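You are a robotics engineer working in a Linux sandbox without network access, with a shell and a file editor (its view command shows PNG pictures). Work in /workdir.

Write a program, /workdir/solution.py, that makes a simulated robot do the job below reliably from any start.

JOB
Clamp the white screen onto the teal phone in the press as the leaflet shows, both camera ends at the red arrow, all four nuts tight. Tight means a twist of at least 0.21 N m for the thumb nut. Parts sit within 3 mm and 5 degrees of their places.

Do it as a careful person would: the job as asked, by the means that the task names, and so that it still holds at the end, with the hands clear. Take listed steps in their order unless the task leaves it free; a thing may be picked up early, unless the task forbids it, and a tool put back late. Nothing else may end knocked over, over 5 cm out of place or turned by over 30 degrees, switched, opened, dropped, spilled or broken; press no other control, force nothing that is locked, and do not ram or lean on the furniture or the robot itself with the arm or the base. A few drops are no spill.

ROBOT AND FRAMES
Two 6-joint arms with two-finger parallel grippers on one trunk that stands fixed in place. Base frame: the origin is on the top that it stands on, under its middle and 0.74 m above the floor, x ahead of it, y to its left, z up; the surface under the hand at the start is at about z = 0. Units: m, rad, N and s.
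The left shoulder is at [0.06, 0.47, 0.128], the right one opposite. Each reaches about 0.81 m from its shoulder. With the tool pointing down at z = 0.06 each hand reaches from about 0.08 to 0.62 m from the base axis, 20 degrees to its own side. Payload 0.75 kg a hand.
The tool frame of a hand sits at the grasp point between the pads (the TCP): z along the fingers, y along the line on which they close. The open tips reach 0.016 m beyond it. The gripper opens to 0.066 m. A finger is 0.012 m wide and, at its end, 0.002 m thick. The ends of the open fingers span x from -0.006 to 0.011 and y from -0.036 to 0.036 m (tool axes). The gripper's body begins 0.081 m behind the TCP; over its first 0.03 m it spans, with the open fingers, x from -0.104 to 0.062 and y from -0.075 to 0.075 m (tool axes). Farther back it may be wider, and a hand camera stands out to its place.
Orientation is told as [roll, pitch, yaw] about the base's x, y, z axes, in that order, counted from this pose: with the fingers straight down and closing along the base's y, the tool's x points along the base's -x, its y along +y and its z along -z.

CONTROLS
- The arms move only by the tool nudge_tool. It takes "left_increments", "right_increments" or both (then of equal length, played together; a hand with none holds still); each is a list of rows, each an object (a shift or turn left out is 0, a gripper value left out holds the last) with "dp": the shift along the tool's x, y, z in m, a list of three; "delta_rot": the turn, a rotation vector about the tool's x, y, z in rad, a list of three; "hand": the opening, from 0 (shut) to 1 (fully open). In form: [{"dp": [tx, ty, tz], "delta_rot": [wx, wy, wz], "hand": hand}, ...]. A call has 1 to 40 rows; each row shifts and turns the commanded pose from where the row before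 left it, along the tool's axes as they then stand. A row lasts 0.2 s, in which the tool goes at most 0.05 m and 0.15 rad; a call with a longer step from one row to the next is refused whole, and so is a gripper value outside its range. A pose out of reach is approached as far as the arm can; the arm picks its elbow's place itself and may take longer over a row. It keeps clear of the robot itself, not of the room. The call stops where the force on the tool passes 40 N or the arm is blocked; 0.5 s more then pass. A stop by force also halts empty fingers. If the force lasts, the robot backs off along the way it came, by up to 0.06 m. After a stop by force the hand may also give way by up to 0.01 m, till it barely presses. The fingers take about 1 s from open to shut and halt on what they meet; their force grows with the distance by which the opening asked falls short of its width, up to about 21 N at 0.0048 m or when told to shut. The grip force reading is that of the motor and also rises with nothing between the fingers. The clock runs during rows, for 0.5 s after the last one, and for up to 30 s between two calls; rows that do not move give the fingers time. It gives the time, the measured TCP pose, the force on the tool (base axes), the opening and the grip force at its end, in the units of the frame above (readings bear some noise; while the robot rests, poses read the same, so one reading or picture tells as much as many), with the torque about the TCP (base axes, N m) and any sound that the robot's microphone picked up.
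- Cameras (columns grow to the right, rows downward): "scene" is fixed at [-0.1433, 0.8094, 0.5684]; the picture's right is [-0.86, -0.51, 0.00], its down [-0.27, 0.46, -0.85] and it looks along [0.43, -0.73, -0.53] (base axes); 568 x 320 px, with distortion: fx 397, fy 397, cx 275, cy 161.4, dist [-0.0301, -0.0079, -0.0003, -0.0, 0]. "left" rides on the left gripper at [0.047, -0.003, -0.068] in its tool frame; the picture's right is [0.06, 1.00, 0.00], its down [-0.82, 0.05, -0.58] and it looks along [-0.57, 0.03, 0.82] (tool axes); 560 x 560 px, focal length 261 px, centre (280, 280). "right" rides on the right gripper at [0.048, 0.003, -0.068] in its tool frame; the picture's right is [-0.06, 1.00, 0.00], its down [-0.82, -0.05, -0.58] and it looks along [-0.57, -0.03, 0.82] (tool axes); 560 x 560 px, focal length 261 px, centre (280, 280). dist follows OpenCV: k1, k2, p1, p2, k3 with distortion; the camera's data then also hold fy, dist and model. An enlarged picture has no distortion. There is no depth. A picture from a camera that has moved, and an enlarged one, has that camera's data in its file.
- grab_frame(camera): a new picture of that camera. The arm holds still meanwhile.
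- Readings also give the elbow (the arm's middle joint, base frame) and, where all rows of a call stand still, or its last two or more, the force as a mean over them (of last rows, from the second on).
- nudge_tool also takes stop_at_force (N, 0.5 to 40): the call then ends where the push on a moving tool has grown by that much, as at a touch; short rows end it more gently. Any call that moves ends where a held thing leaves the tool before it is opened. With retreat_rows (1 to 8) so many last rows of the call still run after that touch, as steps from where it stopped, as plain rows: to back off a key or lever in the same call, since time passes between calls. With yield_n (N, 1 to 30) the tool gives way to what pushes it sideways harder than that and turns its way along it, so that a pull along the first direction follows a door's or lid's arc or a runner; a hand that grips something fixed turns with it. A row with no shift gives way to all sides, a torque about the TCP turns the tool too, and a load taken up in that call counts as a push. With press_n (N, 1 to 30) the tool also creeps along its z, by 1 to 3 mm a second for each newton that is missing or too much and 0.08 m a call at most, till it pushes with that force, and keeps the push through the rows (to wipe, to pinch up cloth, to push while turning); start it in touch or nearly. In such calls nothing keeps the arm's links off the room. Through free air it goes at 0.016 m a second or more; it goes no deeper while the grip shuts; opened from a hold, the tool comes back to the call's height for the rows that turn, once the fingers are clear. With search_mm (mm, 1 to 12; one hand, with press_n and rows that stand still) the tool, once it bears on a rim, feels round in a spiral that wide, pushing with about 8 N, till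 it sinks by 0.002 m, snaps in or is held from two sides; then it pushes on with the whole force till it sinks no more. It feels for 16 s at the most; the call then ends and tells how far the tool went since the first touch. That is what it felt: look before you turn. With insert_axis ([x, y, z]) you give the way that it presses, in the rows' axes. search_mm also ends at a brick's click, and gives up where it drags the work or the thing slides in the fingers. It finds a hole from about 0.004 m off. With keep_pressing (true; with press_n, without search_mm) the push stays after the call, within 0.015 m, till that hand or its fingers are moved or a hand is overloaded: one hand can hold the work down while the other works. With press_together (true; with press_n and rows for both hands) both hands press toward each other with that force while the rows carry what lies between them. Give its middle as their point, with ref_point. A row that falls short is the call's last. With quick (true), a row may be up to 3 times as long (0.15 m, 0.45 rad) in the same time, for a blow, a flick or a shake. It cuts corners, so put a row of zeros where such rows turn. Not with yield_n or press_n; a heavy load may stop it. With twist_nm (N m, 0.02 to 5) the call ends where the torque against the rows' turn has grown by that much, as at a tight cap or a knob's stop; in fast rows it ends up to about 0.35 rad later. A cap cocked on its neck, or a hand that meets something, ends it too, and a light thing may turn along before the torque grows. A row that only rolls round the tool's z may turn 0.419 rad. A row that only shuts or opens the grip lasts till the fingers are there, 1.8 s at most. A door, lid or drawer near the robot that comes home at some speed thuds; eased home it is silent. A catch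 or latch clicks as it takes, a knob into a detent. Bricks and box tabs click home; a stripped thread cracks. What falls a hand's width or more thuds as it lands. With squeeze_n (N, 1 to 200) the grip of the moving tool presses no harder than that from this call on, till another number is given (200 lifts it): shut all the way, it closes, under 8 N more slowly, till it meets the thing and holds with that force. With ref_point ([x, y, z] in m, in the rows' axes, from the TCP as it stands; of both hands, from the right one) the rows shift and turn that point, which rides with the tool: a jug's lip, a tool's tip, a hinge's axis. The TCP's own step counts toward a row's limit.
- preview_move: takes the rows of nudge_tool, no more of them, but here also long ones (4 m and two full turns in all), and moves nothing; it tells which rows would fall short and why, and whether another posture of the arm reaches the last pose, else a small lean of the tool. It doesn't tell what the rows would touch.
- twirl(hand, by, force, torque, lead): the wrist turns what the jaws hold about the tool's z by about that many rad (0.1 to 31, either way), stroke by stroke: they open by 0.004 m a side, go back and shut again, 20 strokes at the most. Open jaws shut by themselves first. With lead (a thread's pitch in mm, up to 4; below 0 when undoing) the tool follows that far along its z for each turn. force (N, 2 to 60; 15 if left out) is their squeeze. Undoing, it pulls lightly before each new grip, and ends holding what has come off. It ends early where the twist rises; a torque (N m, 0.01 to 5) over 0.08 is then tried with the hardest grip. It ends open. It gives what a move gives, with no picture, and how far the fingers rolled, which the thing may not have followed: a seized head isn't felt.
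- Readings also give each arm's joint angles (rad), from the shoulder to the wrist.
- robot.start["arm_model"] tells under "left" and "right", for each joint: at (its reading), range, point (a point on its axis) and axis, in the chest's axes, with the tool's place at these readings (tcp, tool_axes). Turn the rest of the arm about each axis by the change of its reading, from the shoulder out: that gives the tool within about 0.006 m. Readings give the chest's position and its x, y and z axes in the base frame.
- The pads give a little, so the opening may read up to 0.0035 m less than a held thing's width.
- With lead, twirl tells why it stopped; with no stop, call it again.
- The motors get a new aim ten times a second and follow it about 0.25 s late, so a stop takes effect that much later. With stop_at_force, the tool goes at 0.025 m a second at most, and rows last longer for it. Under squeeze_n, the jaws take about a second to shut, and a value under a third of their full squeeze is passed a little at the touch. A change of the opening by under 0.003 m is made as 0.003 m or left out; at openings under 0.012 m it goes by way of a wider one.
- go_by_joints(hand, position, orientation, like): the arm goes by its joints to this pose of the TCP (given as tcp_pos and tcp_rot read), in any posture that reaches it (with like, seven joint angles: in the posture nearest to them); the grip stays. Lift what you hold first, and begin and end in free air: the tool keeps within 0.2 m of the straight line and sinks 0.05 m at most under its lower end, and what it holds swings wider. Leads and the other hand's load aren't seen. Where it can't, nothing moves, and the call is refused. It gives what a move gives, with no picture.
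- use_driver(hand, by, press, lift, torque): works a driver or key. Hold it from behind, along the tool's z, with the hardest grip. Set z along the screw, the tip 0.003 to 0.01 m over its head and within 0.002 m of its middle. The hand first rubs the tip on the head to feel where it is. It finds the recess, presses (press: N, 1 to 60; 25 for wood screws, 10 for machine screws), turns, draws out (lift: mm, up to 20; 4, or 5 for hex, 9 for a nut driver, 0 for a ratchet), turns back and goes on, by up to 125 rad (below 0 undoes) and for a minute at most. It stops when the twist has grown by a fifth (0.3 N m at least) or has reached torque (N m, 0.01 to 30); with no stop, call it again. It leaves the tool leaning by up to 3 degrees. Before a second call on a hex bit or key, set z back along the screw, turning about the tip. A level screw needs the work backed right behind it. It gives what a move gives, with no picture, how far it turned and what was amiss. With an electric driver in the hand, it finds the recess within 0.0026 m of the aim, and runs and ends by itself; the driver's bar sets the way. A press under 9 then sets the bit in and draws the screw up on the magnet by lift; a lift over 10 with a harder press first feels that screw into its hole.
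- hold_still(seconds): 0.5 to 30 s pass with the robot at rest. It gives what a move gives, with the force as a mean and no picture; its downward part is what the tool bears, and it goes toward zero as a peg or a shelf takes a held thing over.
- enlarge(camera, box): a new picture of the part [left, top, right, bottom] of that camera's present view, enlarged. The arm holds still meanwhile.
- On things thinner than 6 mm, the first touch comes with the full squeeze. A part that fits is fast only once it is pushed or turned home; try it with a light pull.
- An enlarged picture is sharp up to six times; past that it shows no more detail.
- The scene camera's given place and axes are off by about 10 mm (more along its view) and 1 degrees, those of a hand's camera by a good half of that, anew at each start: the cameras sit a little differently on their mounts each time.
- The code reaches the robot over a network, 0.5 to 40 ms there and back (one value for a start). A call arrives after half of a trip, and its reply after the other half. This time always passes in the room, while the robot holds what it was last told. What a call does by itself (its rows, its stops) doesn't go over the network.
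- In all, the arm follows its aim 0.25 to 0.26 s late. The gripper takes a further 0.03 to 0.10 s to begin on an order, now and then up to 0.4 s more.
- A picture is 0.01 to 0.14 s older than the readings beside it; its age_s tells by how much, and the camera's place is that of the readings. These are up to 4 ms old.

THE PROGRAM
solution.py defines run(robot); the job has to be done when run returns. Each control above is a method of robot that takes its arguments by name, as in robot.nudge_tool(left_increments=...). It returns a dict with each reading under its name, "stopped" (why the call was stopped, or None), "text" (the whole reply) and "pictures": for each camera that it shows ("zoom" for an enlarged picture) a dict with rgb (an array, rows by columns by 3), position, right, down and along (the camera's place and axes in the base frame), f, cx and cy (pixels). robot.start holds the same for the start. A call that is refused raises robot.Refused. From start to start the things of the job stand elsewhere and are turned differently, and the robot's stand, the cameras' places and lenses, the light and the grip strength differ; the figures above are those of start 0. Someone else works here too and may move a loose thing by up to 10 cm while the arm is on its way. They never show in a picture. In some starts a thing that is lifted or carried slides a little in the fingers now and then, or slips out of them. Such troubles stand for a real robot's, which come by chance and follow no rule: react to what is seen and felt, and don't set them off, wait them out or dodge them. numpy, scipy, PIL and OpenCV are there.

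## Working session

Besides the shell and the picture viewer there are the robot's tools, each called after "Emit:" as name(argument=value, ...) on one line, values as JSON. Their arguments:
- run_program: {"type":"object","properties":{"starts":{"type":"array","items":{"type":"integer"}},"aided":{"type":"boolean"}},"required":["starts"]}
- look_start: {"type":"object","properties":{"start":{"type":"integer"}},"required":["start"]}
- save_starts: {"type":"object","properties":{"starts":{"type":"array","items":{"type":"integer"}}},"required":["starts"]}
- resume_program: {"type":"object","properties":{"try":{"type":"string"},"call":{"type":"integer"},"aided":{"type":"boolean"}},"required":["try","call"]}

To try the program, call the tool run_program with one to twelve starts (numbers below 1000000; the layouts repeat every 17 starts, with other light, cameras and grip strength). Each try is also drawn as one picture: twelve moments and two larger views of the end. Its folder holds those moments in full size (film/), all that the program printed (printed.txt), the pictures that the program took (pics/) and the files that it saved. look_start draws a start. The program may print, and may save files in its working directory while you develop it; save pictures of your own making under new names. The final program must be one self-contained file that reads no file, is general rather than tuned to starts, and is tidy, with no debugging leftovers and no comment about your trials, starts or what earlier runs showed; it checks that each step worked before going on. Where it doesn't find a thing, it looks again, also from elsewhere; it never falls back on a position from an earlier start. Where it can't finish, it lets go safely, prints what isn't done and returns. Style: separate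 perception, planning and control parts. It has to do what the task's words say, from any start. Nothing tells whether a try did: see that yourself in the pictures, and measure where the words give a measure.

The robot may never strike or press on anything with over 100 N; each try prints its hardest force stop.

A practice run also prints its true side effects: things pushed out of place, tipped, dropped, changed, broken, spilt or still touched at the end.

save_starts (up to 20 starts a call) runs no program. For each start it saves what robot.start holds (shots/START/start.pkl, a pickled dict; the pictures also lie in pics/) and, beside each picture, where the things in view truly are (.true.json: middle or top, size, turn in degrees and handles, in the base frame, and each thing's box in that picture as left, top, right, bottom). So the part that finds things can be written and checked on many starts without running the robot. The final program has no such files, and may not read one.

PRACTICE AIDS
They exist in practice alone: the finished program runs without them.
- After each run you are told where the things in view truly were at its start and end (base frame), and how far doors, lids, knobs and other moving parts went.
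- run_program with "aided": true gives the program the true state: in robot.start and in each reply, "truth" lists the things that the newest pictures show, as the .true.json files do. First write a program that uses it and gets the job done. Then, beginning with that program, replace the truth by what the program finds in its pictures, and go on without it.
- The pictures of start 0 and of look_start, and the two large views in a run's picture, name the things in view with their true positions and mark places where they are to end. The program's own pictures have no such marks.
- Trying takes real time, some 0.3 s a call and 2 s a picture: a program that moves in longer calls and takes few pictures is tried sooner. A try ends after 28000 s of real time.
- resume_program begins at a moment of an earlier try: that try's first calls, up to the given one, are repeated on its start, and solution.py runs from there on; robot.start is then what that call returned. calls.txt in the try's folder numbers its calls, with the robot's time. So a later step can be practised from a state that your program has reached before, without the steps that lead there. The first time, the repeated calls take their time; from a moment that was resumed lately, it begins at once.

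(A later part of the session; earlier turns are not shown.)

View /workdir/tmp/a.png

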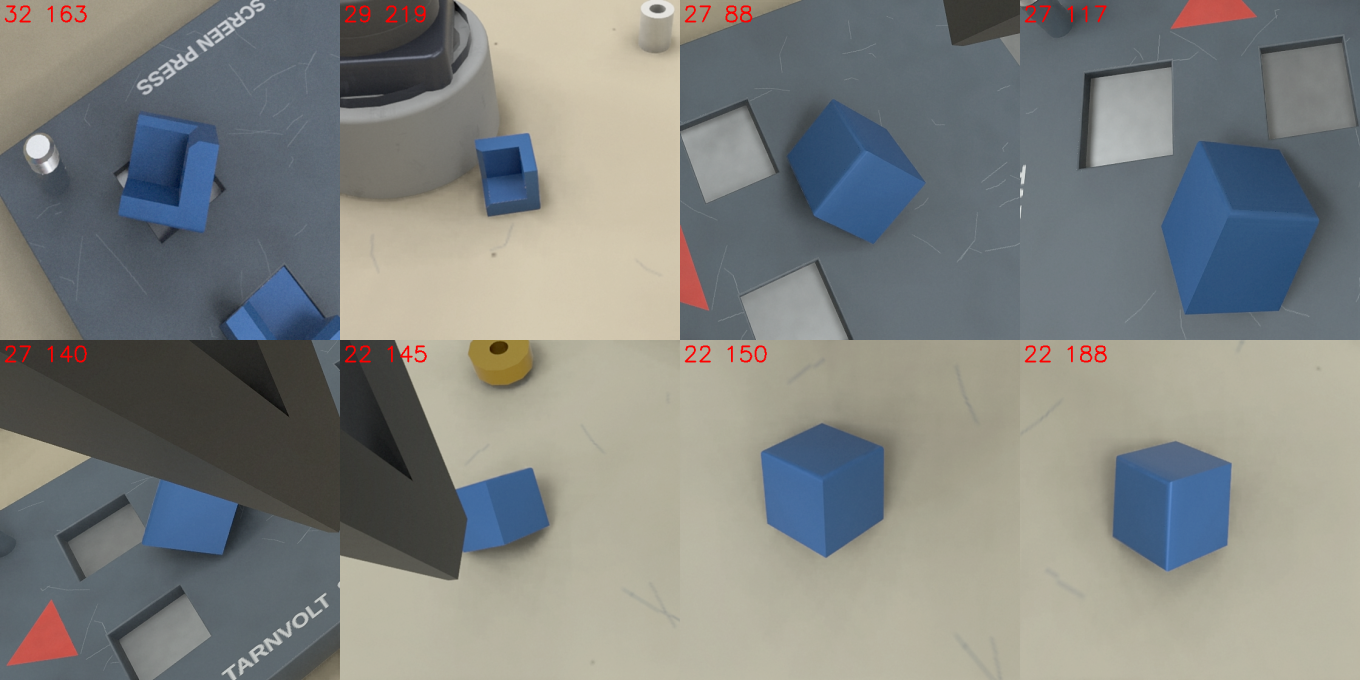

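```bash
cd /workdir && wc -l src/*.py && cat build.sh && cat src/a_geometry.py src/b_things.py
```

```text
   164 src/a_geometry.py
   446 src/b_things.py
   410 src/c_perception.py
   349 src/d_world.py
   470 src/e_planning.py
   192 src/f_control.py
   670 src/g_job.py
  2701 total
#!/bin/bash
# ./build.sh            dev build      ./build.sh extra.py [ck file]   dev build with an experiment / resume
cd /workdir
cat src/*.py dev/hooks.py > solution.py
[ -n "$1" ] && [ "$1" != - ] && cat "$1" >> solution.py
[ -n "$2" ] && python - "$2" >> solution.py <<'P'
import sys,zlib,base64,re
print('_RESUME = (%s, %r)'%(re.findall(r'ck_(\d+)',sys.argv[1])[0],base64.b64encode(zlib.compress(open(sys.argv[1],'rb').read()))))
P
python -c "exec(open('solution.py').read())" && echo built
"""Loads the screen press as its leaflet shows and tightens the four thumb nuts.

The file has five parts: geometry, the things of the job, perception, planning and control,
followed by the job itself. Lengths are in millimetres and angles in radians; a pose is a
4 x 4 matrix, and a twist is a shift followed by a rotation vector.
"""
import itertools
from contextlib import contextmanager, suppress
from dataclasses import dataclass

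import cv2
import numpy as np
from scipy.spatial import ConvexHull
from scipy.spatial.transform import Rotation

inv = np.linalg.inv
norm = np.linalg.norm


class Trouble(Exception):
    """A step did not work out."""


# ======================================================================================
# Geometry
# ======================================================================================

def rot_y(angle):
    c, s = np.cos(angle), np.sin(angle)
    return np.array([[c, 0, s], [0, 1, 0], [-s, 0, c]])


def rot_z(angle):
    c, s = np.cos(angle), np.sin(angle)
    return np.array([[c, -s, 0], [s, c, 0], [0, 0, 1]])


def pose(position=(0, 0, 0), rotation=None):
    result = np.eye(4)
    result[:3, 3] = position
    if rotation is not None:
        result[:3, :3] = rotation
    return result


def level_pose(x, y, z=0.0, yaw=0.0):
    return pose((x, y, z), rot_z(yaw))


def from_twist(twist):
    return pose(twist[:3], cv2.Rodrigues(np.asarray(twist[3:], float))[0])


def to_twist(matrix):
    return np.r_[matrix[:3, 3], Rotation.from_matrix(matrix[:3, :3]).as_rotvec()]


def transform(matrix, points):
    return np.asarray(points) @ matrix[:3, :3].T + matrix[:3, 3]


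def shifted(matrix, offset):
    return pose(matrix[:3, 3] + offset, matrix[:3, :3])


def raised(matrix, height):
    return shifted(matrix, (0, 0, height))


def yaw_of(matrix):
    return np.arctan2(matrix[1, 0], matrix[0, 0])


def tilt_of(matrix):
    return np.arccos(np.clip(matrix[2, 2], -1, 1))


def levelled(matrix, height=None):
    x, y, z = matrix[:3, 3]
    return level_pose(x, y, z if height is None else height, yaw_of(matrix))


def unit(vector):
    return vector / max(norm(vector), 1e-9)


def wrap(angle, period=2 * np.pi):
    return (angle + period / 2) % period - period / 2


def circle(radius, count, centre=(0, 0)):
    angles = np.arange(count) * 2 * np.pi / count
    return np.c_[np.cos(angles), np.sin(angles)] * radius + centre


def rectangle(x0, x1, y0, y1):
    return np.array([[x1, y1], [x0, y1], [x0, y0], [x1, y0]], float)


def rounded_rectangle(half_x, half_y, radius):
    return np.array([[sx * (half_x - radius) + radius * np.cos(a),
                      sy * (half_y - radius) + radius * np.sin(a)]
                     for k, (sx, sy) in enumerate(CORNERS)
                     for a in np.linspace(k, k + 1, 4) * np.pi / 2])


CORNERS = ((1, 1), (-1, 1), (-1, -1), (1, -1))
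FINGERS_DOWN = np.diag([-1.0, 1.0, -1.0])


def tool_axes(yaw, tilt=0.0):
    """The tool pointing down and facing `yaw`, with its tips swung ahead by `tilt`."""
    return rot_z(yaw) @ rot_y(-tilt) @ FINGERS_DOWN


class Linkage:
    """The nominal kinematics of one arm, with the elbow up and the wrist unflipped."""

    UPPER_ARM, ELBOW_BEND, FOREARM, HAND = 305.85, 0.19595, 300.0, 199.7
    LOW = np.array([-3.054, -1.815, 0.035, -3.054, -1.83, -3.054])
    HIGH = np.array([3.054, 1.22, 3.1, 3.054, 2.199, 3.054])

    def __init__(self, shoulder):
        self.shoulder = np.asarray(shoulder, float)

    def points(self, q):
        """The elbow, the wrist centre and the tool's pose."""
        waist = rot_z(q[0])
        forearm = waist @ rot_y(q[1] + q[2])
        tool = forearm @ rot_z(q[3]) @ rot_y(q[4]) @ rot_z(q[5])
        elbow = self.shoulder + self.UPPER_ARM * (waist @ rot_y(q[1] + self.ELBOW_BEND))[:, 2]
        wrist = elbow + self.FOREARM * forearm[:, 2]
        return elbow, wrist, pose(wrist + self.HAND * tool[:, 2], tool)

    def forward(self, q):
        return self.points(q)[2]

    def inverse(self, tool):
        """The joint angles for a tool pose, or None when it is out of reach."""
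        wrist = tool[:3, 3] - self.HAND * tool[:3, 2] - self.shoulder
        a, b = self.UPPER_ARM, self.FOREARM
        cosine = (wrist @ wrist - a * a - b * b) / (2 * a * b)
        if abs(cosine) > 1:
            return None
        bend = np.arccos(cosine)
        waist = np.arctan2(wrist[1], wrist[0])
        lean = (np.arctan2(np.hypot(*wrist[:2]), wrist[2])
                - np.arctan2(b * np.sin(bend), a + b * np.cos(bend)))
        rest = (rot_z(waist) @ rot_y(lean + bend)).T @ tool[:3, :3]
        return np.array([waist, lean - self.ELBOW_BEND, bend + self.ELBOW_BEND,
                         np.arctan2(rest[1, 2], rest[0, 2]), tilt_of(rest),
                         np.arctan2(rest[2, 1], -rest[2, 0])])

    def gravity_torques(self, q, weights=(8, 8, 9, 0)):
        """What the weights of upper arm, forearm, hand and load put on joints 2 to 5, in N m."""
        elbow, wrist, tool = self.points(q)
        centres = np.array([0.3 * self.shoulder + 0.7 * elbow, 0.45 * elbow + 0.55 * wrist,
                            wrist + 90 * tool[:3, 2], tool[:3, 3]])
        weights = np.outer(weights, [0, 0, -0.001])
        forearm = rot_z(q[0]) @ rot_y(q[1] + q[2])
        joints = ((self.shoulder, forearm[:, 1], 0), (elbow, forearm[:, 1], 1),
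                  (wrist, forearm[:, 2], 2), (wrist, (forearm @ rot_z(q[3]))[:, 1], 2))
        return np.array([np.cross(centres[k:] - point, weights[k:]).sum(0) @ axis
                         for point, axis, k in joints])


# ======================================================================================
# The things of the job: what they look like and where they belong
# ======================================================================================

OTHER, TABLE, LIGHT, SLATE, BLACK, BLUE, CYAN, TEAL, RED, YELLOW, HIDDEN = range(11)

BASE_TOP, STUD_TOP, STUD_RADIUS = 17.5, 56.0, 3.95
STUD = np.array([86.1, 46.05])
POCKET, POCKET_DEPTH = np.array([58.35, 25.35]), 5.6
BLOCK_HEIGHT, SLEEVE_HEIGHT, NUT_HEIGHT, PLATE_THICKNESS = 24.0, 21.0, 15.0, 10.0
PLATE_SEAT, NUT_SEAT, PITCH, REST_HEIGHT = 39.0, 49.0, 1.25, 11.0
ARROW = np.array([(-83, -6), (-83, -2), (-83, 2), (-83, 6), (-87, -3.5), (-87, 0), (-87, 3.5),
                  (-91, 0)])
SHOULDERS = {"left": (60, 470, 128), "right": (60, -470, 128)}


class Shape:
    """A rigid thing as edges, patches of colour and convex solids, in its own frame.

    `faint` edges show only where they lie on the thing's silhouette.
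    """

    def __init__(self):
        self.edges, self.faint = np.zeros((0, 6)), np.zeros((0, 6))
        self.patches = np.zeros((0, 3))
        self.colours = np.zeros(0, int)
        self.rods = []
        self.solids = []
        self.corners = np.zeros((0, 3))

    def line(self, start, end, count, margin=0.1):
        start, way = np.array(start, float), np.subtract(end, start)
        points = start + np.outer(np.linspace(margin, 1 - margin, count), way)
        self.edges = np.r_[self.edges, np.c_[points, np.tile(unit(way), (count, 1))]]

    def loop(self, outline, z, count, margin=0.15):
        for start, end in zip(outline, np.roll(outline, 1, 0)):
            self.line((*start, z), (*end, z), count, margin)

    def border(self, x0, x1, y0, y1, z, radius, counts):
        """The straight stretches of a rectangle with rounded corners."""
        for y in (y0, y1):
            self.line((x0 + radius, y, z), (x1 - radius, y, z), counts[0], 0.02)
        for x in (x0, x1):
            self.line((x, y0 + radius, z), (x, y1 - radius, z), counts[1], 0.02)

    def ring(self, radius, z, count, centre=(0, 0)):
        out = circle(1, count)
        self.edges = np.r_[self.edges, np.c_[out * radius + centre, np.full(count, z),
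                                             -out[:, 1], out[:, 0], np.zeros(count)]]

    def fade_edges(self):
        """Makes faint all the edges that were given so far."""
        self.faint, self.edges = self.edges, self.edges[:0]

    def rod(self, radius, start, end, count):
        """A cylinder, whose two outlines depend on where it is seen from."""
        self.rods.append((radius, np.linspace(start, end, count), unit(np.subtract(end, start))))

    def paint(self, colour, places, z):
        places = np.reshape(places, (-1, 2))
        self.patches = np.r_[self.patches, np.c_[places, np.full(len(places), z)]]
        self.colours = np.r_[self.colours, np.full(len(places), colour)]

    def solid(self, corners):
        planes = ConvexHull(corners).equations
        self.solids.append(planes[np.unique(planes.round(5), axis=0, return_index=True)[1]])
        self.corners = np.r_[self.corners, corners]

    def prism(self, outline, z0, z1):
        self.solid([(*point, z) for point in outline for z in (z0, z1)])

    def edges_from(self, eye):
        rows = [self.edges]
        if len(self.faint):
            rays = self.faint[:, :3] - eye
            aside = np.cross(rays, self.faint[:, 3:])
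            aside *= 0.05 / norm(aside, axis=1, keepdims=True)
            one, other = (self.hides(eye, eye + 2 * (rays + way), 0) for way in (aside, -aside))
            rows.append(self.faint[one != other])
        for radius, axis, along in self.rods:
            aside = np.cross(along, eye - axis[0])
            half = np.arccos(radius / max(norm(aside), radius))
            for way in (1, -1):
                out = np.cos(half) * np.cross(unit(aside), along) + way * np.sin(half) * unit(aside)
                rows.append(np.c_[axis + radius * out, np.tile(along, (len(axis), 1))])
        return np.vstack(rows)

    def hides(self, eye, points, margin):
        """Which points the solids, grown by `margin`, hide from the eye."""
        hidden = np.zeros(len(points), bool)
        for planes in self.solids:
            near = planes[:, :3] @ eye + planes[:, 3] - margin
            far = points @ planes[:, :3].T + planes[:, 3] - margin
            cut = near / np.where(abs(near - far) < 1e-9, 1e-9, near - far)
            enter = np.where((near > 0) & (far <= 0), cut, 0).max(1)
            leave = np.where((near <= 0) & (far > 0), cut, 1).min(1)
            hidden |= (enter < leave) & ~((near > 0) & (far > 0)).any(1)
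        return hidden

    def distance(self, points):
        """A lower bound on each point's distance from the solids, negative inside."""
        return np.min([(points @ planes[:, :3].T + planes[:, 3]).max(1)
                       for planes in self.solids], axis=0)


def grid(xs, ys):
    return np.array(list(itertools.product(xs, ys)), float)


def stud_shape():
    shape = Shape()
    shape.ring(3.0, STUD_TOP, 20)
    shape.rod(STUD_RADIUS, (0, 0, STUD_TOP - 8), (0, 0, STUD_TOP - 1.5), 8)
    shape.prism(circle(STUD_RADIUS, 12), BASE_TOP, STUD_TOP - 1)
    return shape


def base_shape():
    shape = Shape()
    shape.border(-102, 102, -64, 64, BASE_TOP, 7, (36, 22))
    half = 12.35
    inner, outer = POCKET - half, POCKET + half
    for corner in CORNERS:
        pocket = rectangle(-half, half, -half, half) + POCKET * corner
        shape.loop(pocket, BASE_TOP, 6)
        shape.loop(pocket, BASE_TOP - POCKET_DEPTH, 4, 0.2)
        shape.rod(STUD_RADIUS, (*STUD * corner, BASE_TOP + 5), (*STUD * corner, STUD_TOP - 4), 6)
        shape.ring(3.0, STUD_TOP, 8, STUD * corner)
        shape.prism(circle(STUD_RADIUS, 8, STUD * corner), BASE_TOP, STUD_TOP - 1)
    shape.loop([(-98.7, 0), (-79.85, 13.65), (-79.85, -13.65)], BASE_TOP, 7)
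    shape.prism(rounded_rectangle(102, 64, 7), 0, BASE_TOP - POCKET_DEPTH)
    for strip in ((-102, 102, outer[1], 64), (-102, 102, -64, -outer[1]),
                  (-102, 102, -inner[1], inner[1]), (-102, -outer[0], -64, 64),
                  (outer[0], 102, -64, 64), (-inner[0], inner[0], -64, 64)):
        shape.prism(rectangle(*strip), 0, BASE_TOP)
    shape.paint(SLATE, grid(np.linspace(-68, 68, 7), (-59, -43, 0, 43, 59)), BASE_TOP)
    shape.paint(SLATE, grid((-96, -78, 78, 96), (-28, 28)), BASE_TOP)
    shape.paint(SLATE, grid((80, 88, 96), (-6, 6)), BASE_TOP)
    shape.paint(RED, ARROW, BASE_TOP)
    return shape


def block_shape():
    shape = Shape()
    half, wall, lip, foot = 12.0, 3.95, 6.35, 0.7
    top, floor, bevel = BLOCK_HEIGHT, 5.55, BLOCK_HEIGHT - 2.4
    shape.loop([(half, half), (-half, half), (-half, lip), (lip, lip), (lip, -half),
                (half, -half)], top, 6)
    for z in (bevel, floor):
        shape.line((-half, wall, z), (wall, wall, z), 6)
        shape.line((wall, -half, z), (wall, wall, z), 6)
    shape.line((-half, -half, floor), (wall, -half, floor), 6)
    shape.line((-half, -half, floor), (-half, wall, floor), 6)
    for x, y, z0, z1 in ((half, half, foot, top), (-half, half, foot, top),
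                         (half, -half, foot, top), (-half, wall, floor, bevel),
                         (wall, -half, floor, bevel)):
        shape.line((x, y, z0), (x, y, z1), 6, 0.15)
    shape.line((-half, -half, foot), (-half, -half, floor), 2, 0.3)
    shape.loop(rectangle(-half, half, -half, half), foot, 7)
    shape.loop((half - foot) * rectangle(-1, 1, -1, 1), 0, 7)
    shape.prism(rectangle(-half, half, -half, half), 0, floor)
    profile = ((half, 0), (half, top), (lip, top), (wall, bevel), (wall, 0))
    shape.solid([(u, side, z) for u, z in profile for side in (-half, half)])
    shape.solid([(side, u, z) for u, z in profile for side in (-half, half)])
    shape.paint(BLUE, [(9, t) for t in (-9, -3, 3, 9)] + [(t, 9) for t in (-9, -3, 3)], top)
    shape.paint(BLUE, grid((-9, -4, 1), (-9, -4, 1)), floor)
    shape.paint(BLUE, grid((-8, 0, 8), (-8, 0, 8)), 0)
    for z in (4, 12, 20):
        shape.paint(BLUE, [(half, -8), (half, 8), (-8, half), (8, half), (-half, 8),
                           (8, -half)], z)
    return shape


def sleeve_shape():
    shape = Shape()
    for z in (0, SLEEVE_HEIGHT):
        shape.ring(8.95, z, 30)
        shape.ring(4.5, z, 18)
        shape.paint(LIGHT, circle(6.7, 10), z)
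        shape.paint(BLACK, circle(0.8, 3), z)
    shape.rod(8.95, (0, 0, 2), (0, 0, SLEEVE_HEIGHT - 2), 9)
    shape.prism(circle(8.95, 30), 0, SLEEVE_HEIGHT)
    return shape


def nut_shape():
    shape = Shape()
    for corner in circle(1, 12):
        shape.line((*14 * corner, 4.93), (*14 * corner, NUT_HEIGHT), 5, 0.15)
        shape.line((*8 * corner, 0), (*8 * corner, 4.93), 3, 0.25)
    shape.fade_edges()
    for z in (4.93, NUT_HEIGHT):
        shape.loop(circle(14, 12), z, 4, 0.2)
    shape.loop(circle(8, 12), 0, 2, 0.3)
    for z in (0, NUT_HEIGHT):
        shape.ring(4.29, z, 18)
    shape.prism(circle(14, 12), 4.93, NUT_HEIGHT)
    shape.prism(circle(8, 12), 0, 4.93)
    shape.paint(YELLOW, np.r_[circle(11.5, 12), circle(7, 6)], NUT_HEIGHT)
    shape.paint(YELLOW, circle(11.5, 12), 4.93)
    shape.paint(YELLOW, circle(14, 12), 10)
    return shape


def plate_shape():
    shape = Shape()
    top = PLATE_THICKNESS
    shape.border(-100, 100, -60, 60, top - 0.7, 3, (36, 22))
    for corner in CORNERS:
        shape.ring(4.9, top, 12, STUD * corner)
    shape.prism(rectangle(-100, 100, -60, 60), 0, top - 0.7)
    shape.solid([(*point, z) for z, inset in ((top, 1), (13, 0), (36.6, 0), (39, 1), (40, 3.3))
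                 for point in rounded_rectangle(28 - inset, 10 - inset, 6 - inset)])
    for (sx, sy), z in zip(CORNERS, (13.2, 13.2, 36.6, 36.6)):
        shape.rod(6, (22 * sx, 4 * sy, 16), (22 * sx, 4 * sy, 34), 4)
        shape.rod(3.3, (24.7 * sx, -4, z), (24.7 * sx, 4, z), 8)
        shape.rod(3.3, (-21, 6.7 * sx, z), (21, 6.7 * sx, z), 6)
    shape.prism(circle(14, 8), top, top + 4)
    shape.paint(LIGHT, grid(np.linspace(-70, 70, 6), (-54, -34, 34, 54)), top)
    shape.paint(LIGHT, grid((-94, -74, -54, 54, 74, 94), (-22, 0, 22)), top)
    shape.paint(BLACK, grid(np.linspace(-18, 18, 6), (-2, 2)), 40)
    return shape


def closed_press_shape():
    """What is to be seen of the press once its plate is on."""
    shape = Shape()
    top = PLATE_SEAT + PLATE_THICKNESS
    shape.border(-100, 100, -60, 60, top - 0.7, 3, (30, 18))
    shape.border(-102, 102, -64, 64, BASE_TOP, 7, (30, 18))
    shape.prism(rectangle(-100, 100, -60, 60), PLATE_SEAT, top - 0.7)
    shape.prism(rounded_rectangle(102, 64, 7), 0, BASE_TOP)
    for corner in CORNERS:
        shape.ring(3.0, STUD_TOP, 10, STUD * corner)
        shape.rod(STUD_RADIUS, (*STUD * corner, top + 1), (*STUD * corner, STUD_TOP - 2), 4)
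    shape.paint(LIGHT, grid(np.linspace(-60, 60, 6), (-54, -34, 34, 54)), top)
    return shape


def flat_shape(thickness, colour=None):
    shape = Shape()
    shape.border(-62, 62, -29, 29, thickness, 7.3, (24, 14))
    shape.border(-62, 62, -29, 29, 0, 7.3, (12, 7))
    shape.prism(rounded_rectangle(62, 29, 7.3), 0, thickness)
    if colour is not None:
        shape.paint(colour, grid(np.linspace(-57, 57, 9), (-25, -9, 9, 25)), thickness)
    return shape


def phone_shape():
    top = 6.5
    shape = flat_shape(top)
    shape.border(-23.5, 44.7, -22.6, 11.5, top, 3, (14, 8))
    shape.line((-52.3, -20, top), (-52.3, 20, top), 8)
    shape.line((-28, 22.7, top), (44, 22.7, top), 12)
    shape.paint(BLACK, grid(np.linspace(-19, 40, 6), (-18, -6, 7)), top)
    shape.paint(TEAL, grid((-44, -37, -30), (-17, -6, 6, 17)), top)
    shape.paint(YELLOW, grid((53,), (-11, -6, 0, 5, 10)), top)
    return shape


def bezel_shape():
    top = 2.0
    shape = Shape()
    for z in (0, top):
        shape.border(-62, 62, -29, 29, z, 7.3, (20, 12))
        shape.border(-59, 59, -26, 26, z, 5, (20, 12))
    shape.fade_edges()
    for strip in ((-58, 58, 26, 29), (-58, 58, -29, -26), (59, 62, -25, 25),
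                  (-62, -59, -25, 25)):
        shape.prism(rectangle(*strip), 0, top)
    shape.paint(BLACK, grid(np.linspace(-52, 52, 10), (-27.5, 27.5)), top)
    shape.paint(BLACK, grid((-60.5, 60.5), np.linspace(-19, 19, 6)), top)
    return shape


def screen_shape():
    top = 3.0
    shape = flat_shape(top)
    shape.border(-48, 52, -26, 26, top, 2, (18, 12))
    shape.paint(BLACK, grid(np.linspace(-26, 46, 4), (-16, 16)), top)
    shape.paint(LIGHT, grid((57,), np.linspace(-20, 20, 7)), top)
    shape.paint(LIGHT, grid((-50.5, -59), (-20, -10, 10, 20)), top)
    shape.paint(RED, grid((-44, -38), (15, 22)), top)
    return shape


def leaflet_shape():
    """An A3 board that leans back, with its origin in the middle of its lower edge."""
    def face(across, up):
        return np.array([up * np.sin(0.475), 210 - across, up * np.cos(0.475)])
    shape = Shape()
    for across in (0, 420):
        shape.line(face(across, 0), face(across, 298), 24, 0.03)
    for up in (0, 298):
        shape.line(face(0, up), face(420, up), 36, 0.03)
    margin = np.r_[grid(range(10, 420, 25), (10,)), grid((8, 412), range(30, 290, 40))]
    for colour, spots in ((LIGHT, margin), (RED, grid((248, 260, 272), (224, 230))),
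                          (YELLOW, grid((246, 258, 270), (143, 150))),
                          (YELLOW, grid((348, 360, 372), (127, 133)))):
        for spot in spots:
            shape.paint(colour, face(*spot)[:2], face(*spot)[2])
    shape.paint(TABLE, grid((-12,), range(-200, 201, 25)), 0)
    shape.solid([face(across, up) + (depth, 0, 0) for across, up in grid((0, 420), (0, 298))
                 for depth in (0, 5)] + [(170, 210, 0), (170, -210, 0)])
    return shape


def stand_shape():
    """The robot's own post and the feet of its arms."""
    shape = Shape()
    shape.prism(circle(55, 12), 0, 700)
    for shoulder in SHOULDERS.values():
        for radius, height in ((108, 22), (78, 100), (62, 170)):
            shape.prism(circle(radius, 12, shoulder[:2]), 0, height)
    return shape


def mat_shape():
    shape = Shape()
    shape.prism(rectangle(-148, 148, -130, 130), 0, 1.5)
    shape.loop(rectangle(-148, 148, -130, 130), 0, 24, 0.02)
    return shape


FINGER_TIP, PAD_CENTRE = 16.13, 2.3


def finger_corners(gap, side):
    """The corners of one finger's hull in the tool frame, from the tip backward."""
    sections = ((0, -2.54, 7.13, 0, 2.25), (38, -16.3, 14.8, 3.85, 18.7),
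                (75, -30, 32, 7.6, 28))
    return np.array([(x, side * (gap / 2 + y), FINGER_TIP - back)
                     for back, x0, x1, y0, y1 in sections for x in (x0, x1) for y in (y0, y1)])


def fingers_shape(gap):
    """The outlines that the two fingers show to their hand's camera."""
    shape = Shape()
    for side in (1, -1):
        mirror, shift = np.array([1, side, 1]), np.array([0, gap / 2, FINGER_TIP])
        back, front, outer = shift + [[-2.54, 0.02, 0], [7.13, 0.08, 0], [7.13, 2.245, 0]]
        for start, end, count in ((back, back + 52 * np.array([-0.363, 0.101, -1]), 20),
                                  (back, front, 8),
                                  (outer, outer + 37 * np.array([0.202, 0.434, -1]), 16)):
            shape.line(start * mirror, end * mirror, count)
        for depth in (2, 6, 10, 14):
            shape.paint(BLACK, [(x, side * (gap / 2 + 0.1 * depth)) for x in (0, 5)],
                        FINGER_TIP - depth)
    return shape


@dataclass(eq=False)
class Kind:
    """One sort of thing.

    `period` is the turn after which it looks the same (0 for a round thing), `anchor` a point
    on its top with the colour seen there, and `rest` the height of what it lies on at first.
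    """
    name: str
    shape: Shape
    period: float = 0.0
    anchor: tuple = None
    rest: float = 0.0

    def __post_init__(self):
        corners = self.shape.corners
        self.radius = norm(corners[:, :2], axis=1).max()
        self.height = corners[:, 2].max()
        self.middle = np.array([0, 0, self.height / 2])
        step = np.clip(self.radius / 8, 5, 12)
        span = np.arange(-self.radius - 12, self.radius + 12, step)
        spots = np.c_[grid(span, span), np.ones(len(span) ** 2)]
        spots = spots[abs(self.shape.distance(spots + self.middle * (self.radius < 30)) - 10) < 4]
        self.surroundings = spots[::1 + len(spots) // 40]
        self.outline = np.r_[corners, self.shape.edges[::2, :3], self.shape.faint[::2, :3]]

    def spin(self, shift, most=0.12):
        """The turn about its own axis that moves its rim by `shift`, if that can be seen."""
        return min(most, shift / self.radius) if self.period else 0.0

    def bottom(self, place):
        return transform(place, self.shape.corners)[:, 2].min()

    def set_at(self, point, rotation):
        """The pose with this rotation in which the thing stands on a point of a level surface."""
        place = pose(point - rotation @ self.middle, rotation)
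        return raised(place, point[2] - self.bottom(place))

    def foot(self, place):
        """The point on which the thing stands at this pose."""
        return np.r_[transform(place, self.middle)[:2], self.bottom(place)]


TURN = 2 * np.pi
STAND = Kind("robot's stand", stand_shape())
LEAFLET = Kind("leaflet", leaflet_shape())
MAT = Kind("mat", mat_shape())
BASE = Kind("press base", base_shape(), TURN, ((0, 0, BASE_TOP), SLATE))
BLOCK = Kind("corner block", block_shape(), TURN, ((0, 0, 12), BLUE))
PAD = Kind("silicone pad", flat_shape(4.0, RED), TURN / 2, ((0, 0, 4), RED), REST_HEIGHT)
PHONE = Kind("phone", phone_shape(), TURN, ((-37, 0, 6.5), TEAL), REST_HEIGHT)
BEZEL = Kind("bezel", bezel_shape(), TURN / 2, ((0, 27.5, 2), BLACK), REST_HEIGHT)
SCREEN = Kind("screen", screen_shape(), TURN, ((-41, 18, 3), RED), REST_HEIGHT)
CUSHION = Kind("cushion", flat_shape(6.0, YELLOW), TURN / 2, ((0, 0, 6), YELLOW), REST_HEIGHT)
SLEEVE = Kind("sleeve", sleeve_shape(), 0.0, ((6.7, 0, SLEEVE_HEIGHT), LIGHT))
PLATE = Kind("pressure plate", plate_shape(), TURN / 2, ((0, 0, 40), BLACK))
NUT = Kind("thumb nut", nut_shape(), TURN / 12, ((9, 0, NUT_HEIGHT), YELLOW))
CLOSED_PRESS, STUD_END = closed_press_shape(), stud_shape()
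FLATS = (PAD, PHONE, BEZEL, SCREEN, CUSHION)
SMALL = (BLOCK, NUT, SLEEVE)


def attitudes(kind):
    """The rotations in which a thing that has fallen may come to lie."""
    quarter = TURN / 4
    tippings = {BLOCK: [rot_y(quarter) @ rot_z(k * quarter) for k in range(4)] + [rot_y(2 * quarter)],
                NUT: [rot_y(angle) @ rot_z(TURN / 24) for angle in (0.72, quarter, 2 * quarter)],
                SLEEVE: [rot_y(quarter)]}
    return [np.eye(3), *tippings.get(kind, ())]


def at_rest(kind, rotation):
    """The nearest rotation in which a thing rests on a level surface."""
    up = rotation[2]
    if kind is BLOCK or abs(up[2]) > 0.5:
        up = up * (abs(up) == abs(up).max())
    else:
        up = up * (1, 1, 0)
    return Rotation.align_vectors([(0, 0, 1)], [rotation @ up])[0].as_matrix() @ rotation


def seats_of(kind):
    """Where the things of a kind belong, in the press's frame, whose arrow points along -x."""
    if kind is BLOCK:
        return [level_pose(*POCKET * corner, BASE_TOP - POCKET_DEPTH, k * TURN / 4)
                for k, corner in enumerate(CORNERS)]
    if kind in FLATS:
        return [level_pose(0, 0, BASE_TOP + sum(flat.height for flat in FLATS[:FLATS.index(kind)]))]
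    if kind is PLATE:
        return [level_pose(0, 0, PLATE_SEAT)]
    height = BASE_TOP if kind is SLEEVE else NUT_SEAT
    return [level_pose(*STUD * corner, height) for corner in CORNERS]
```

```bash
cd /workdir && cat src/c_perception.py
```

```text
# ======================================================================================
# Perception
# ======================================================================================

def log_colours(rgb):
    """Redness, blueness and brightness, which a camera's cast and gain only shift."""
    logs = np.log(cv2.GaussianBlur(rgb.astype(np.float32), (0, 0), 0.7) + 8)
    return np.dstack([logs[..., 0] - logs[..., 1], logs[..., 2] - logs[..., 1], logs[..., 1]])


def label_colours(relative):
    """Names each pixel's colour, given relative to that of the table."""
    red, blue, bright = np.moveaxis(relative, -1, 0)
    rules = ((RED, (red > 0.5) & (blue > -0.4)),
             (YELLOW, (blue < -0.3) | ((blue < -0.15) & (bright > 0.25))),
             (BLUE, (blue > 0.52) & (blue > 0.25 - 0.4 * red)),
             (SLATE, (abs(red + 0.2) < 0.11) & (abs(blue - 0.3) < 0.085) & (abs(bright + 0.65) < 0.5)),
             (BLACK, (bright < -0.8) & (red > -0.85)),
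             (CYAN, red < -1.45),
             (TEAL, (red < -0.6) & (blue < 0.45)),
             (TABLE, (abs(red) < 0.07) & (abs(blue + 0.02) < 0.075) & (bright > -0.8)),
             (LIGHT, (abs(red + 0.05) < 0.1) & (abs(blue - 0.14) < 0.1) & (bright > -0.75)))
    return np.select([rule for _, rule in rules], [label for label, _ in rules], OTHER).astype("u1")


class View:
    """One picture of a hand camera, with the joint angles and finger gap it was taken at."""

    def __init__(self, picture, side, q, gap):
        self.rgb, self.side, self.q, self.gap = picture["rgb"], side, q, gap
        self.focal = picture["f"]
        self.centre = np.array([picture["cx"], picture["cy"]]) - 0.5
        self.size = np.array(self.rgb.shape[1::-1])
        self.image = self.labels = self.blocked = None
        self.levels = []

    def prepare(self, table_colour, mount=None):
        """Works out colours and edges; given the camera's mount, the fingers are blanked."""
        relative = log_colours(self.rgb) - table_colour
        self.labels = label_colours(relative)
        fingers = np.zeros(self.labels.shape, np.uint8)
        if mount is not None:
            for side in (1, -1):
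                corners = transform(inv(mount), finger_corners(self.gap, side))
                corners[:, 2] = corners[:, 2].clip(8)
                cv2.fillConvexPoly(fingers, cv2.convexHull(self.project(corners).astype("i4")), 1)
            reach = 2 * int(self.focal / 60) + 1
            fingers = cv2.dilate(fingers, np.ones((reach, reach))) & (relative[..., 2] < -0.8)
            fingers &= self.labels == BLACK
            fingers = cv2.dilate(cv2.morphologyEx(fingers, cv2.MORPH_OPEN, np.ones((3, 3))),
                                 np.ones((7, 7)))
        self.blocked = fingers > 0
        self.labels[self.blocked] = HIDDEN
        self.image = cv2.GaussianBlur(16 * np.sqrt(self.rgb.astype(np.float32) + 4), (0, 0), 0.7)
        gx, gy = (cv2.Sobel(self.image, -1, *order, scale=1 / 8) for order in ((1, 0), (0, 1)))
        gain = ~self.blocked / ((gx * gx + gy * gy).sum(2) + 20)
        layers = [(gx * gx - gy * gy).sum(2) * gain, (2 * gx * gy).sum(2) * gain]
        layers += [np.where(self.blocked, 0.35, self.labels == label) for label in range(HIDDEN)]
        stack = np.dstack(layers).astype(np.float32)
        self.levels = []
        for _ in range(6):
            level = cv2.copyMakeBorder(cv2.GaussianBlur(stack, (0, 0), 0.8), 1, 1, 1, 1,
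                                       cv2.BORDER_CONSTANT)
            level[[0, -1], :, 2:] = level[:, [0, -1], 2:] = 0.3
            self.levels.append(level.astype(np.float16))
            stack = cv2.pyrDown(stack)
            stack[..., :2] *= 1.7
        return self

    def project(self, points):
        return points[..., :2] / np.maximum(points[..., 2:], 1) * self.focal + self.centre

    def rays(self, pixels):
        return np.c_[(pixels - self.centre) / self.focal, np.ones(len(pixels))]

    def shows(self, points):
        """Which points, in the camera's frame, lie in the picture and clear of the fingers."""
        pixels = self.project(points)
        inside = (points[:, 2] > 10) & ((pixels > 3) & (pixels < self.size - 4)).all(1)
        x, y = pixels[inside].round().astype(int).T
        inside[inside] = ~self.blocked[y, x]
        return inside

    def look_up(self, level, poses, points, layers):
        """Each layer's values where the points land under each of many poses."""
        stack, values = self.levels[level], []
        for some in np.array_split(poses, 1 + len(poses) // 3000):
            pixels = self.project(points @ some[:, :3, :3].transpose(0, 2, 1) + some[:, None, :3, 3])
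            x, y = ((pixels[..., k] / 2 ** level + 1.5).clip(0, stack.shape[1 - k] - 1).astype(int)
                    for k in (0, 1))
            values.append([stack[y, x, layer] for layer in layers])
        return np.concatenate(values, axis=1, dtype=np.float32)

    def normals(self, place, edges):
        """The pixels of edge points and the unit normals of the edges there."""
        points = transform(place, edges[:, :3])
        pixels = self.project(points)
        along = self.project(points + 0.1 * edges[:, 3:] @ place[:3, :3].T) - pixels
        along /= norm(along, axis=1, keepdims=True) + 1e-9
        return pixels, np.c_[-along[:, 1], along[:, 0]]

    def nearest_edges(self, pixels, normals, reach):
        """How far along each normal the likeliest edge lies, and whether there is one."""
        steps = np.arange(-reach - 2, reach + 3)
        along = np.c_[normals[:, 1], -normals[:, 0]]
        profile = 0
        for offset in (-1.5, -0.5, 0.5, 1.5):
            spots = ((pixels + offset * along)[:, None] + steps[:, None] * normals[:, None])
            profile += cv2.remap(self.image, spots.astype(np.float32), None, cv2.INTER_LINEAR,
                                 borderMode=cv2.BORDER_REPLICATE)
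        slope = norm(profile[:, 2:] - profile[:, :-2], axis=2) / 14
        before, middle, after = slope[:, :-2], slope[:, 1:-1], slope[:, 2:]
        weight = ((middle >= before) & (middle > after) & (middle > 1.6)) * np.sqrt(
            middle.clip(0, 12)) * np.exp(-(steps[2:-2] / (0.8 * reach + 0.5)) ** 2)
        best = np.arange(len(pixels)), weight.argmax(1)
        bend = np.minimum(before[best] - 2 * middle[best] + after[best], -1e-6)
        offsets = best[1] - reach + (0.5 * (before[best] - after[best]) / bend).clip(-1, 1)
        return offsets, weight[best] > 0


@dataclass
class Sighting:
    """A thing's pose in a camera's frame, and how well the picture bears it out."""
    place: np.ndarray
    information: np.ndarray
    support: float
    colour: float
    seen: float
    merit: float

    def good(self, seen=0.2, support=0.5):
        return self.support > support and self.colour > 0.55 and self.seen >= seen


class Matcher:
    """Finds a shape in a view near an expected pose: first by sampling, then by its edges.

    `screens` lists the shapes that may hide it, each with its pose in the camera's frame.
    """

    def __init__(self, view, shape, screens=()):
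        self.view, self.shape = view, shape
        self.screens = [(screen, inv(place)) for screen, place in screens]
        self.random = np.random.default_rng(0)

    def visible(self, place):
        """The edge points and patches in sight, and their share of those facing the camera."""
        eye = inv(place)[:3, 3]
        edges = self.shape.edges_from(eye)
        patches = self.shape.patches
        clear_of_face = patches + 2 * (eye - patches) / norm(eye - patches, axis=1, keepdims=True)
        facing = ~np.r_[self.shape.hides(eye, edges[:, :3], -0.1), self.shape.hides(eye, clear_of_face, 0.5)]
        points = transform(place, np.r_[edges[:, :3], patches])
        shown = facing & self.view.shows(points)
        nearer = points * (1 - 2.5 / norm(points, axis=1, keepdims=True))
        for screen, into in self.screens:
            shown[shown] = ~screen.hides(into[:3, 3], transform(into, nearer[shown]), 1.0)
        count = len(edges)
        return edges[shown[:count]], shown[count:], shown[:count].sum() / facing[:count].sum()

    def jacobian(self, place, points, normals):
        """How far points move along the normals, in pixels, with a twist of the shape."""
        seen = transform(place, points)
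        slope = np.c_[normals, -(normals * seen[:, :2]).sum(1) / seen[:, 2]]
        slope = slope * self.view.focal / seen[:, 2:] @ place[:3, :3]
        return np.c_[slope, np.cross(points, slope)]

    def sample(self, place, root, edges, patches):
        """Anneals a crowd of poses over ever sharper maps; returns a few distinct leaders."""
        view = self.view
        edges = edges[::1 + len(edges) // 130]
        pixels, normals = view.normals(place, edges)
        motion = self.jacobian(place, edges[:, :3], normals) @ root
        _, strength, axes = np.linalg.svd(motion / np.sqrt(len(edges)), full_matrices=False)
        strength = np.maximum(strength, 1e-6)
        root = root @ axes.T
        double = np.c_[normals[:, 0] ** 2 - normals[:, 1] ** 2, 2 * normals.prod(1)]
        coarsest = np.log2(max(1.0, min(strength[0] / 2, norm(np.ptp(pixels, axis=0)) / 24)))
        first = min(int(round(coarsest)), len(view.levels) - 1)
        crowd = np.r_[np.zeros((1, 6)), 1.2 * self.random.standard_normal((2500, 6))]
        for level in (first, *range(first, -1, -1)):
            twists = crowd @ root.T
            poses = np.tile(np.eye(4), (len(crowd), 1, 1))
            poses[:, :3, :3] = Rotation.from_rotvec(twists[:, 3:]).as_matrix()
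            poses[:, :3, 3] = twists[:, :3]
            poses = place @ poses
            cosine, sine = view.look_up(level, poses, edges[:, :3], (0, 1))
            score = (cosine * double[:, 0] + sine * double[:, 1]).mean(1)
            if patches.any():
                score += 0.5 * view.look_up(level, poses, self.shape.patches[patches],
                                            [2 + self.shape.colours[patches]])[0].mean(1)
            order = np.argsort(0.004 * (crowd ** 2).sum(1) - score)
            leaders = []
            while len(order) and len(leaders) < 30:
                leaders.append(order[0])
                apart = norm((crowd[order] - crowd[order[0]]) * strength, axis=1)
                order = order[apart > 0.8 * 2 ** level]
            spread = np.minimum(0.6 * 2 ** level / strength, 0.6)
            best = poses[leaders]
            crowd = np.repeat(crowd[leaders], 40, axis=0)
            jitter = spread * self.random.standard_normal(crowd.shape)
            jitter[::40] = 0
            crowd += jitter
        return best[[k for k in (0, 1, 4, 12) if k < len(best)]]

    def refine(self, place, expected, prior):
        """Pulls the shape's edges onto the picture's, with `prior` holding it to `expected`."""
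        view = self.view
        for reach in (4, 3, 2, 2):
            if reach != 3:
                edges, patches, seen = self.visible(place)
            if len(edges) < 12:
                return None
            points = edges[:, :3]
            pixels, normals = view.normals(place, edges)
            offsets, found = view.nearest_edges(pixels, normals, reach)
            targets = pixels + offsets[:, None] * normals
            for _ in range(3):
                misses = ((targets - view.project(transform(place, points))) * normals).sum(1)
                weights = found / (1 + (misses / (0.4 + 0.15 * reach)) ** 2) ** 2
                weights *= 16 * min(1.0, 30 / len(edges))
                jacobian = self.jacobian(place, points, normals)
                information = jacobian.T @ (jacobian * weights[:, None])
                strayed = to_twist(inv(expected) @ place)
                place = place @ from_twist(np.linalg.solve(
                    information + prior, jacobian.T @ (weights * misses) - prior @ strayed))
        support = np.mean(found & (abs(misses) < 0.7 + view.focal / 2500))
        colour = 1.0
        if patches.sum() > 3:
            x, y = view.project(transform(place, self.shape.patches[patches])).round().T
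            shown = view.labels[y.clip(0, view.size[1] - 1).astype(int),
                                x.clip(0, view.size[0] - 1).astype(int)]
            wanted = self.shape.colours[patches]
            in_shade = (wanted == BLUE) & np.isin(shown, (SLATE, BLACK))
            colour = np.mean((shown == wanted) + 0.5 * in_shade)
        merit = (support + 0.5 * colour) * seen ** 0.15 - 0.004 * strayed @ prior @ strayed
        return Sighting(place, information, support, colour, seen, merit)

    def locate(self, expected, covariance):
        """The best sighting, given the covariance of the twist from the expected pose."""
        edges, patches, _ = self.visible(expected)
        if len(edges) < 12:
            return None
        covariance = covariance + 1e-9 * np.eye(6)
        starts = self.sample(expected, np.linalg.cholesky(covariance), edges, patches)
        return best_of(self.refine(start, expected, inv(covariance)) for start in starts)


def best_of(sightings):
    return max((s for s in sightings if s is not None), key=lambda s: s.merit, default=None)


def spread(shift, lift, tilt, yaw):
    """The covariance of a twist with these standard deviations."""
    return np.diag(np.square([shift, shift, lift, tilt, tilt, yaw]))


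def adjoint(matrix):
    """Carries twists from the frame that `matrix` places into the frame it is placed in."""
    rotation = matrix[:3, :3]
    return np.block([[rotation, np.cross(matrix[:3, 3], rotation.T).T],
                     [np.zeros((3, 3)), rotation]])


def on_plane(camera, rays, height):
    """Where a camera's rays meet a level plane; those that miss it land far away."""
    ways = rays @ camera[:3, :3].T
    return camera[:3, 3] + ways * (height - camera[2, 3]) / np.minimum(ways[:, 2:], -1e-3)


def in_workspace(points):
    return (abs(points[..., 0] - 300) < 420) & (abs(points[..., 1]) < 660)


def overlooks(camera, points, reach):
    """Which points lie near enough to a camera, and steeply enough under it, to be judged."""
    ways = camera[:3, 3] - points
    return norm(ways, axis=-1) < np.minimum(reach, ways[..., 2] / 0.42)


def table_colour_of(views, cameras):
    """The table's colour as one camera renders it."""
    samples = []
    for view, camera in zip(views, cameras):
        pixels = grid(range(4, view.size[0], 8), range(4, view.size[1], 8))
        ground = on_plane(camera, view.rays(pixels), 0)
        x, y = pixels[(abs(ground[:, 0] - 250) < 230) & (abs(ground[:, 1]) < 500)].astype(int).T
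        colours = log_colours(view.rgb)[y, x]
        samples.append(colours[(colours[:, 2] > np.log(80)) & (abs(colours[:, 0] - 0.05) < 0.2)
                               & (abs(colours[:, 1] + 0.2) < 0.22)])
    return np.median(np.vstack(samples), axis=0)


def guesses(view, camera, kind, height, allowed, grounds):
    """Level poses at which a view's colours suggest a thing of this kind, with their scores.

    `allowed` tells for an array of points whether the thing's anchor may be there, and `grounds`
    are the colours that it may lie on.
    """
    (anchor, colour), shape = kind.anchor, kind.shape
    step, reach = np.clip(kind.radius / 18, 2.0, 8), 480 if kind in SMALL else 620
    spots = on_plane(camera, view.rays(np.argwhere(view.labels == colour)[:, ::-1]),
                     height + anchor[2])
    spots = spots[in_workspace(spots) & overlooks(camera, spots, reach)]
    spots = np.unique((spots / step).round(), axis=0) * step
    spots = spots[allowed(spots), :2]
    if not len(spots):
        return []
    count = int(np.clip(kind.period * kind.radius / 6, 1, 90))
    turns = np.array([level_pose(0, 0, height, kind.period * k / count) for k in range(count)])
    poses = np.repeat(turns[None], len(spots), axis=0)
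    poses[..., :2, 3] = spots[:, None] - turns[:, :2, :3] @ anchor
    poses = poses.reshape(-1, 4, 4)
    upper = ~shape.hides(np.array([0, 0, 1e4]), shape.patches, -0.1)
    level = 0 if kind in SMALL else 1
    scores = view.look_up(level, inv(camera) @ poses, shape.patches[upper],
                          [2 + shape.colours[upper]])[0].mean(1)
    poses, scores = poses[scores > 0.15], scores[scores > 0.15]
    around = view.look_up(level, inv(camera) @ poses, kind.surroundings, np.add(grounds, 2))
    scores = np.sqrt(scores) * (0.25 + 0.75 * around.max(0).mean(1))
    order = np.argsort(-scores)
    order = order[scores[order] > (0.6 if kind in SMALL else 0.3)]
    found = []
    while len(order) and len(found) < 6:
        found.append((scores[order[0]], poses[order[0]]))
        order = order[norm(poses[order, :2, 3] - poses[order[0], :2, 3], axis=1)
                      > min(kind.radius + 6, 40)]
    return found


class Calibration:
    """A Kalman filter over where the hands and cameras truly are, and over the press's place.

    Each arm has offsets on its joints, a give under its own weight, a twist of its stand and a
    twist of its camera's mount.
    """

    ARM_SPREAD = np.r_[0.03, 0.02, 0.02, 0.06, 0.06, 0.06, 0.002, 0.003, 0.015, 0.015,
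                       5, 5, 4, 0.008, 0.008, 0.01, 4.5, 4.5, 6.5, 0.012, 0.012, 0.012]
    JITTER = spread(0.3, 0.3, 0.0016, 0.0012)

    def __init__(self, linkages, mounts):
        self.linkages, self.mounts = linkages, mounts
        size = len(self.ARM_SPREAD)
        self.slots = {side: slice(3 + k * size, 3 + (k + 1) * size) for k, side in enumerate(mounts)}
        self.state = np.zeros(3 + 2 * size)
        self.covariance = np.diag(np.r_[0, 0, 0, self.ARM_SPREAD, self.ARM_SPREAD] ** 2)

    def _errors(self, side, q, state):
        values = (self.state if state is None else state)[self.slots[side]]
        linkage = self.linkages[side]
        offsets = values[:6] + np.r_[0, values[6:10] * linkage.gravity_torques(q), 0]
        return offsets, pose(linkage.shoulder) @ from_twist(values[10:16]) @ pose(-linkage.shoulder)

    def tool(self, side, q, state=None):
        offsets, stand = self._errors(side, q, state)
        return stand @ self.linkages[side].forward(q + offsets)

    def joints(self, side, tool):
        """The joint readings at which the tool truly has this pose, or None."""
        _, stand = self._errors(side, np.zeros(6), None)
        q = self.linkages[side].inverse(inv(stand) @ tool)
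        return None if q is None else q - self._errors(side, q, None)[0]

    def shoulder(self, side):
        return self.linkages[side].shoulder + self.state[self.slots[side]][10:13]

    def mount(self, side, state=None):
        values = (self.state if state is None else state)[self.slots[side]]
        return self.mounts[side] @ from_twist(values[16:])

    def camera(self, view, state=None):
        return self.tool(view.side, view.q, state) @ self.mount(view.side, state)

    def press(self, state=None):
        x, y, yaw = (self.state if state is None else state)[:3]
        return level_pose(x, y, 0, yaw)

    def loosen_press(self, shift, yaw, place=None):
        """Allows for the press having moved, to about `place` if that is given."""
        if place is not None:
            self.state[:3] = (*place[:2, 3], yaw_of(place))
        self.covariance[:3, :3] += np.diag(np.square([shift, shift, yaw]))

    def _linearise(self, predict, state):
        expected = predict(state)
        steps = 1e-5 * np.eye(len(state))
        back = inv(expected)
        return expected, np.array([to_twist(back @ predict(state + s)) for s in steps]).T / 1e-5

    def expect(self, side, predict):
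        """A predicted pose in the camera's frame, its covariance, and the part due to jitter."""
        expected, jacobian = self._linearise(predict, self.state)
        carry = adjoint(inv(self.mount(side) @ expected))
        jitter = carry @ self.JITTER @ carry.T
        return expected, jacobian @ self.covariance @ jacobian.T + jitter, jitter

    def learn(self, predict, sighting, jitter):
        noise = inv(sighting.information + 1e-4 * np.eye(6)) + jitter
        state = self.state
        for _ in range(3):
            expected, jacobian = self._linearise(predict, state)
            surprise = to_twist(inv(expected) @ sighting.place) + jacobian @ (state - self.state)
            gain = self.covariance @ jacobian.T @ inv(jacobian @ self.covariance @ jacobian.T + noise)
            state = self.state + gain @ surprise
        keep = np.eye(len(state)) - gain @ jacobian
        self.state = state
        self.covariance = keep @ self.covariance @ keep.T + gain @ noise @ gain.T
```

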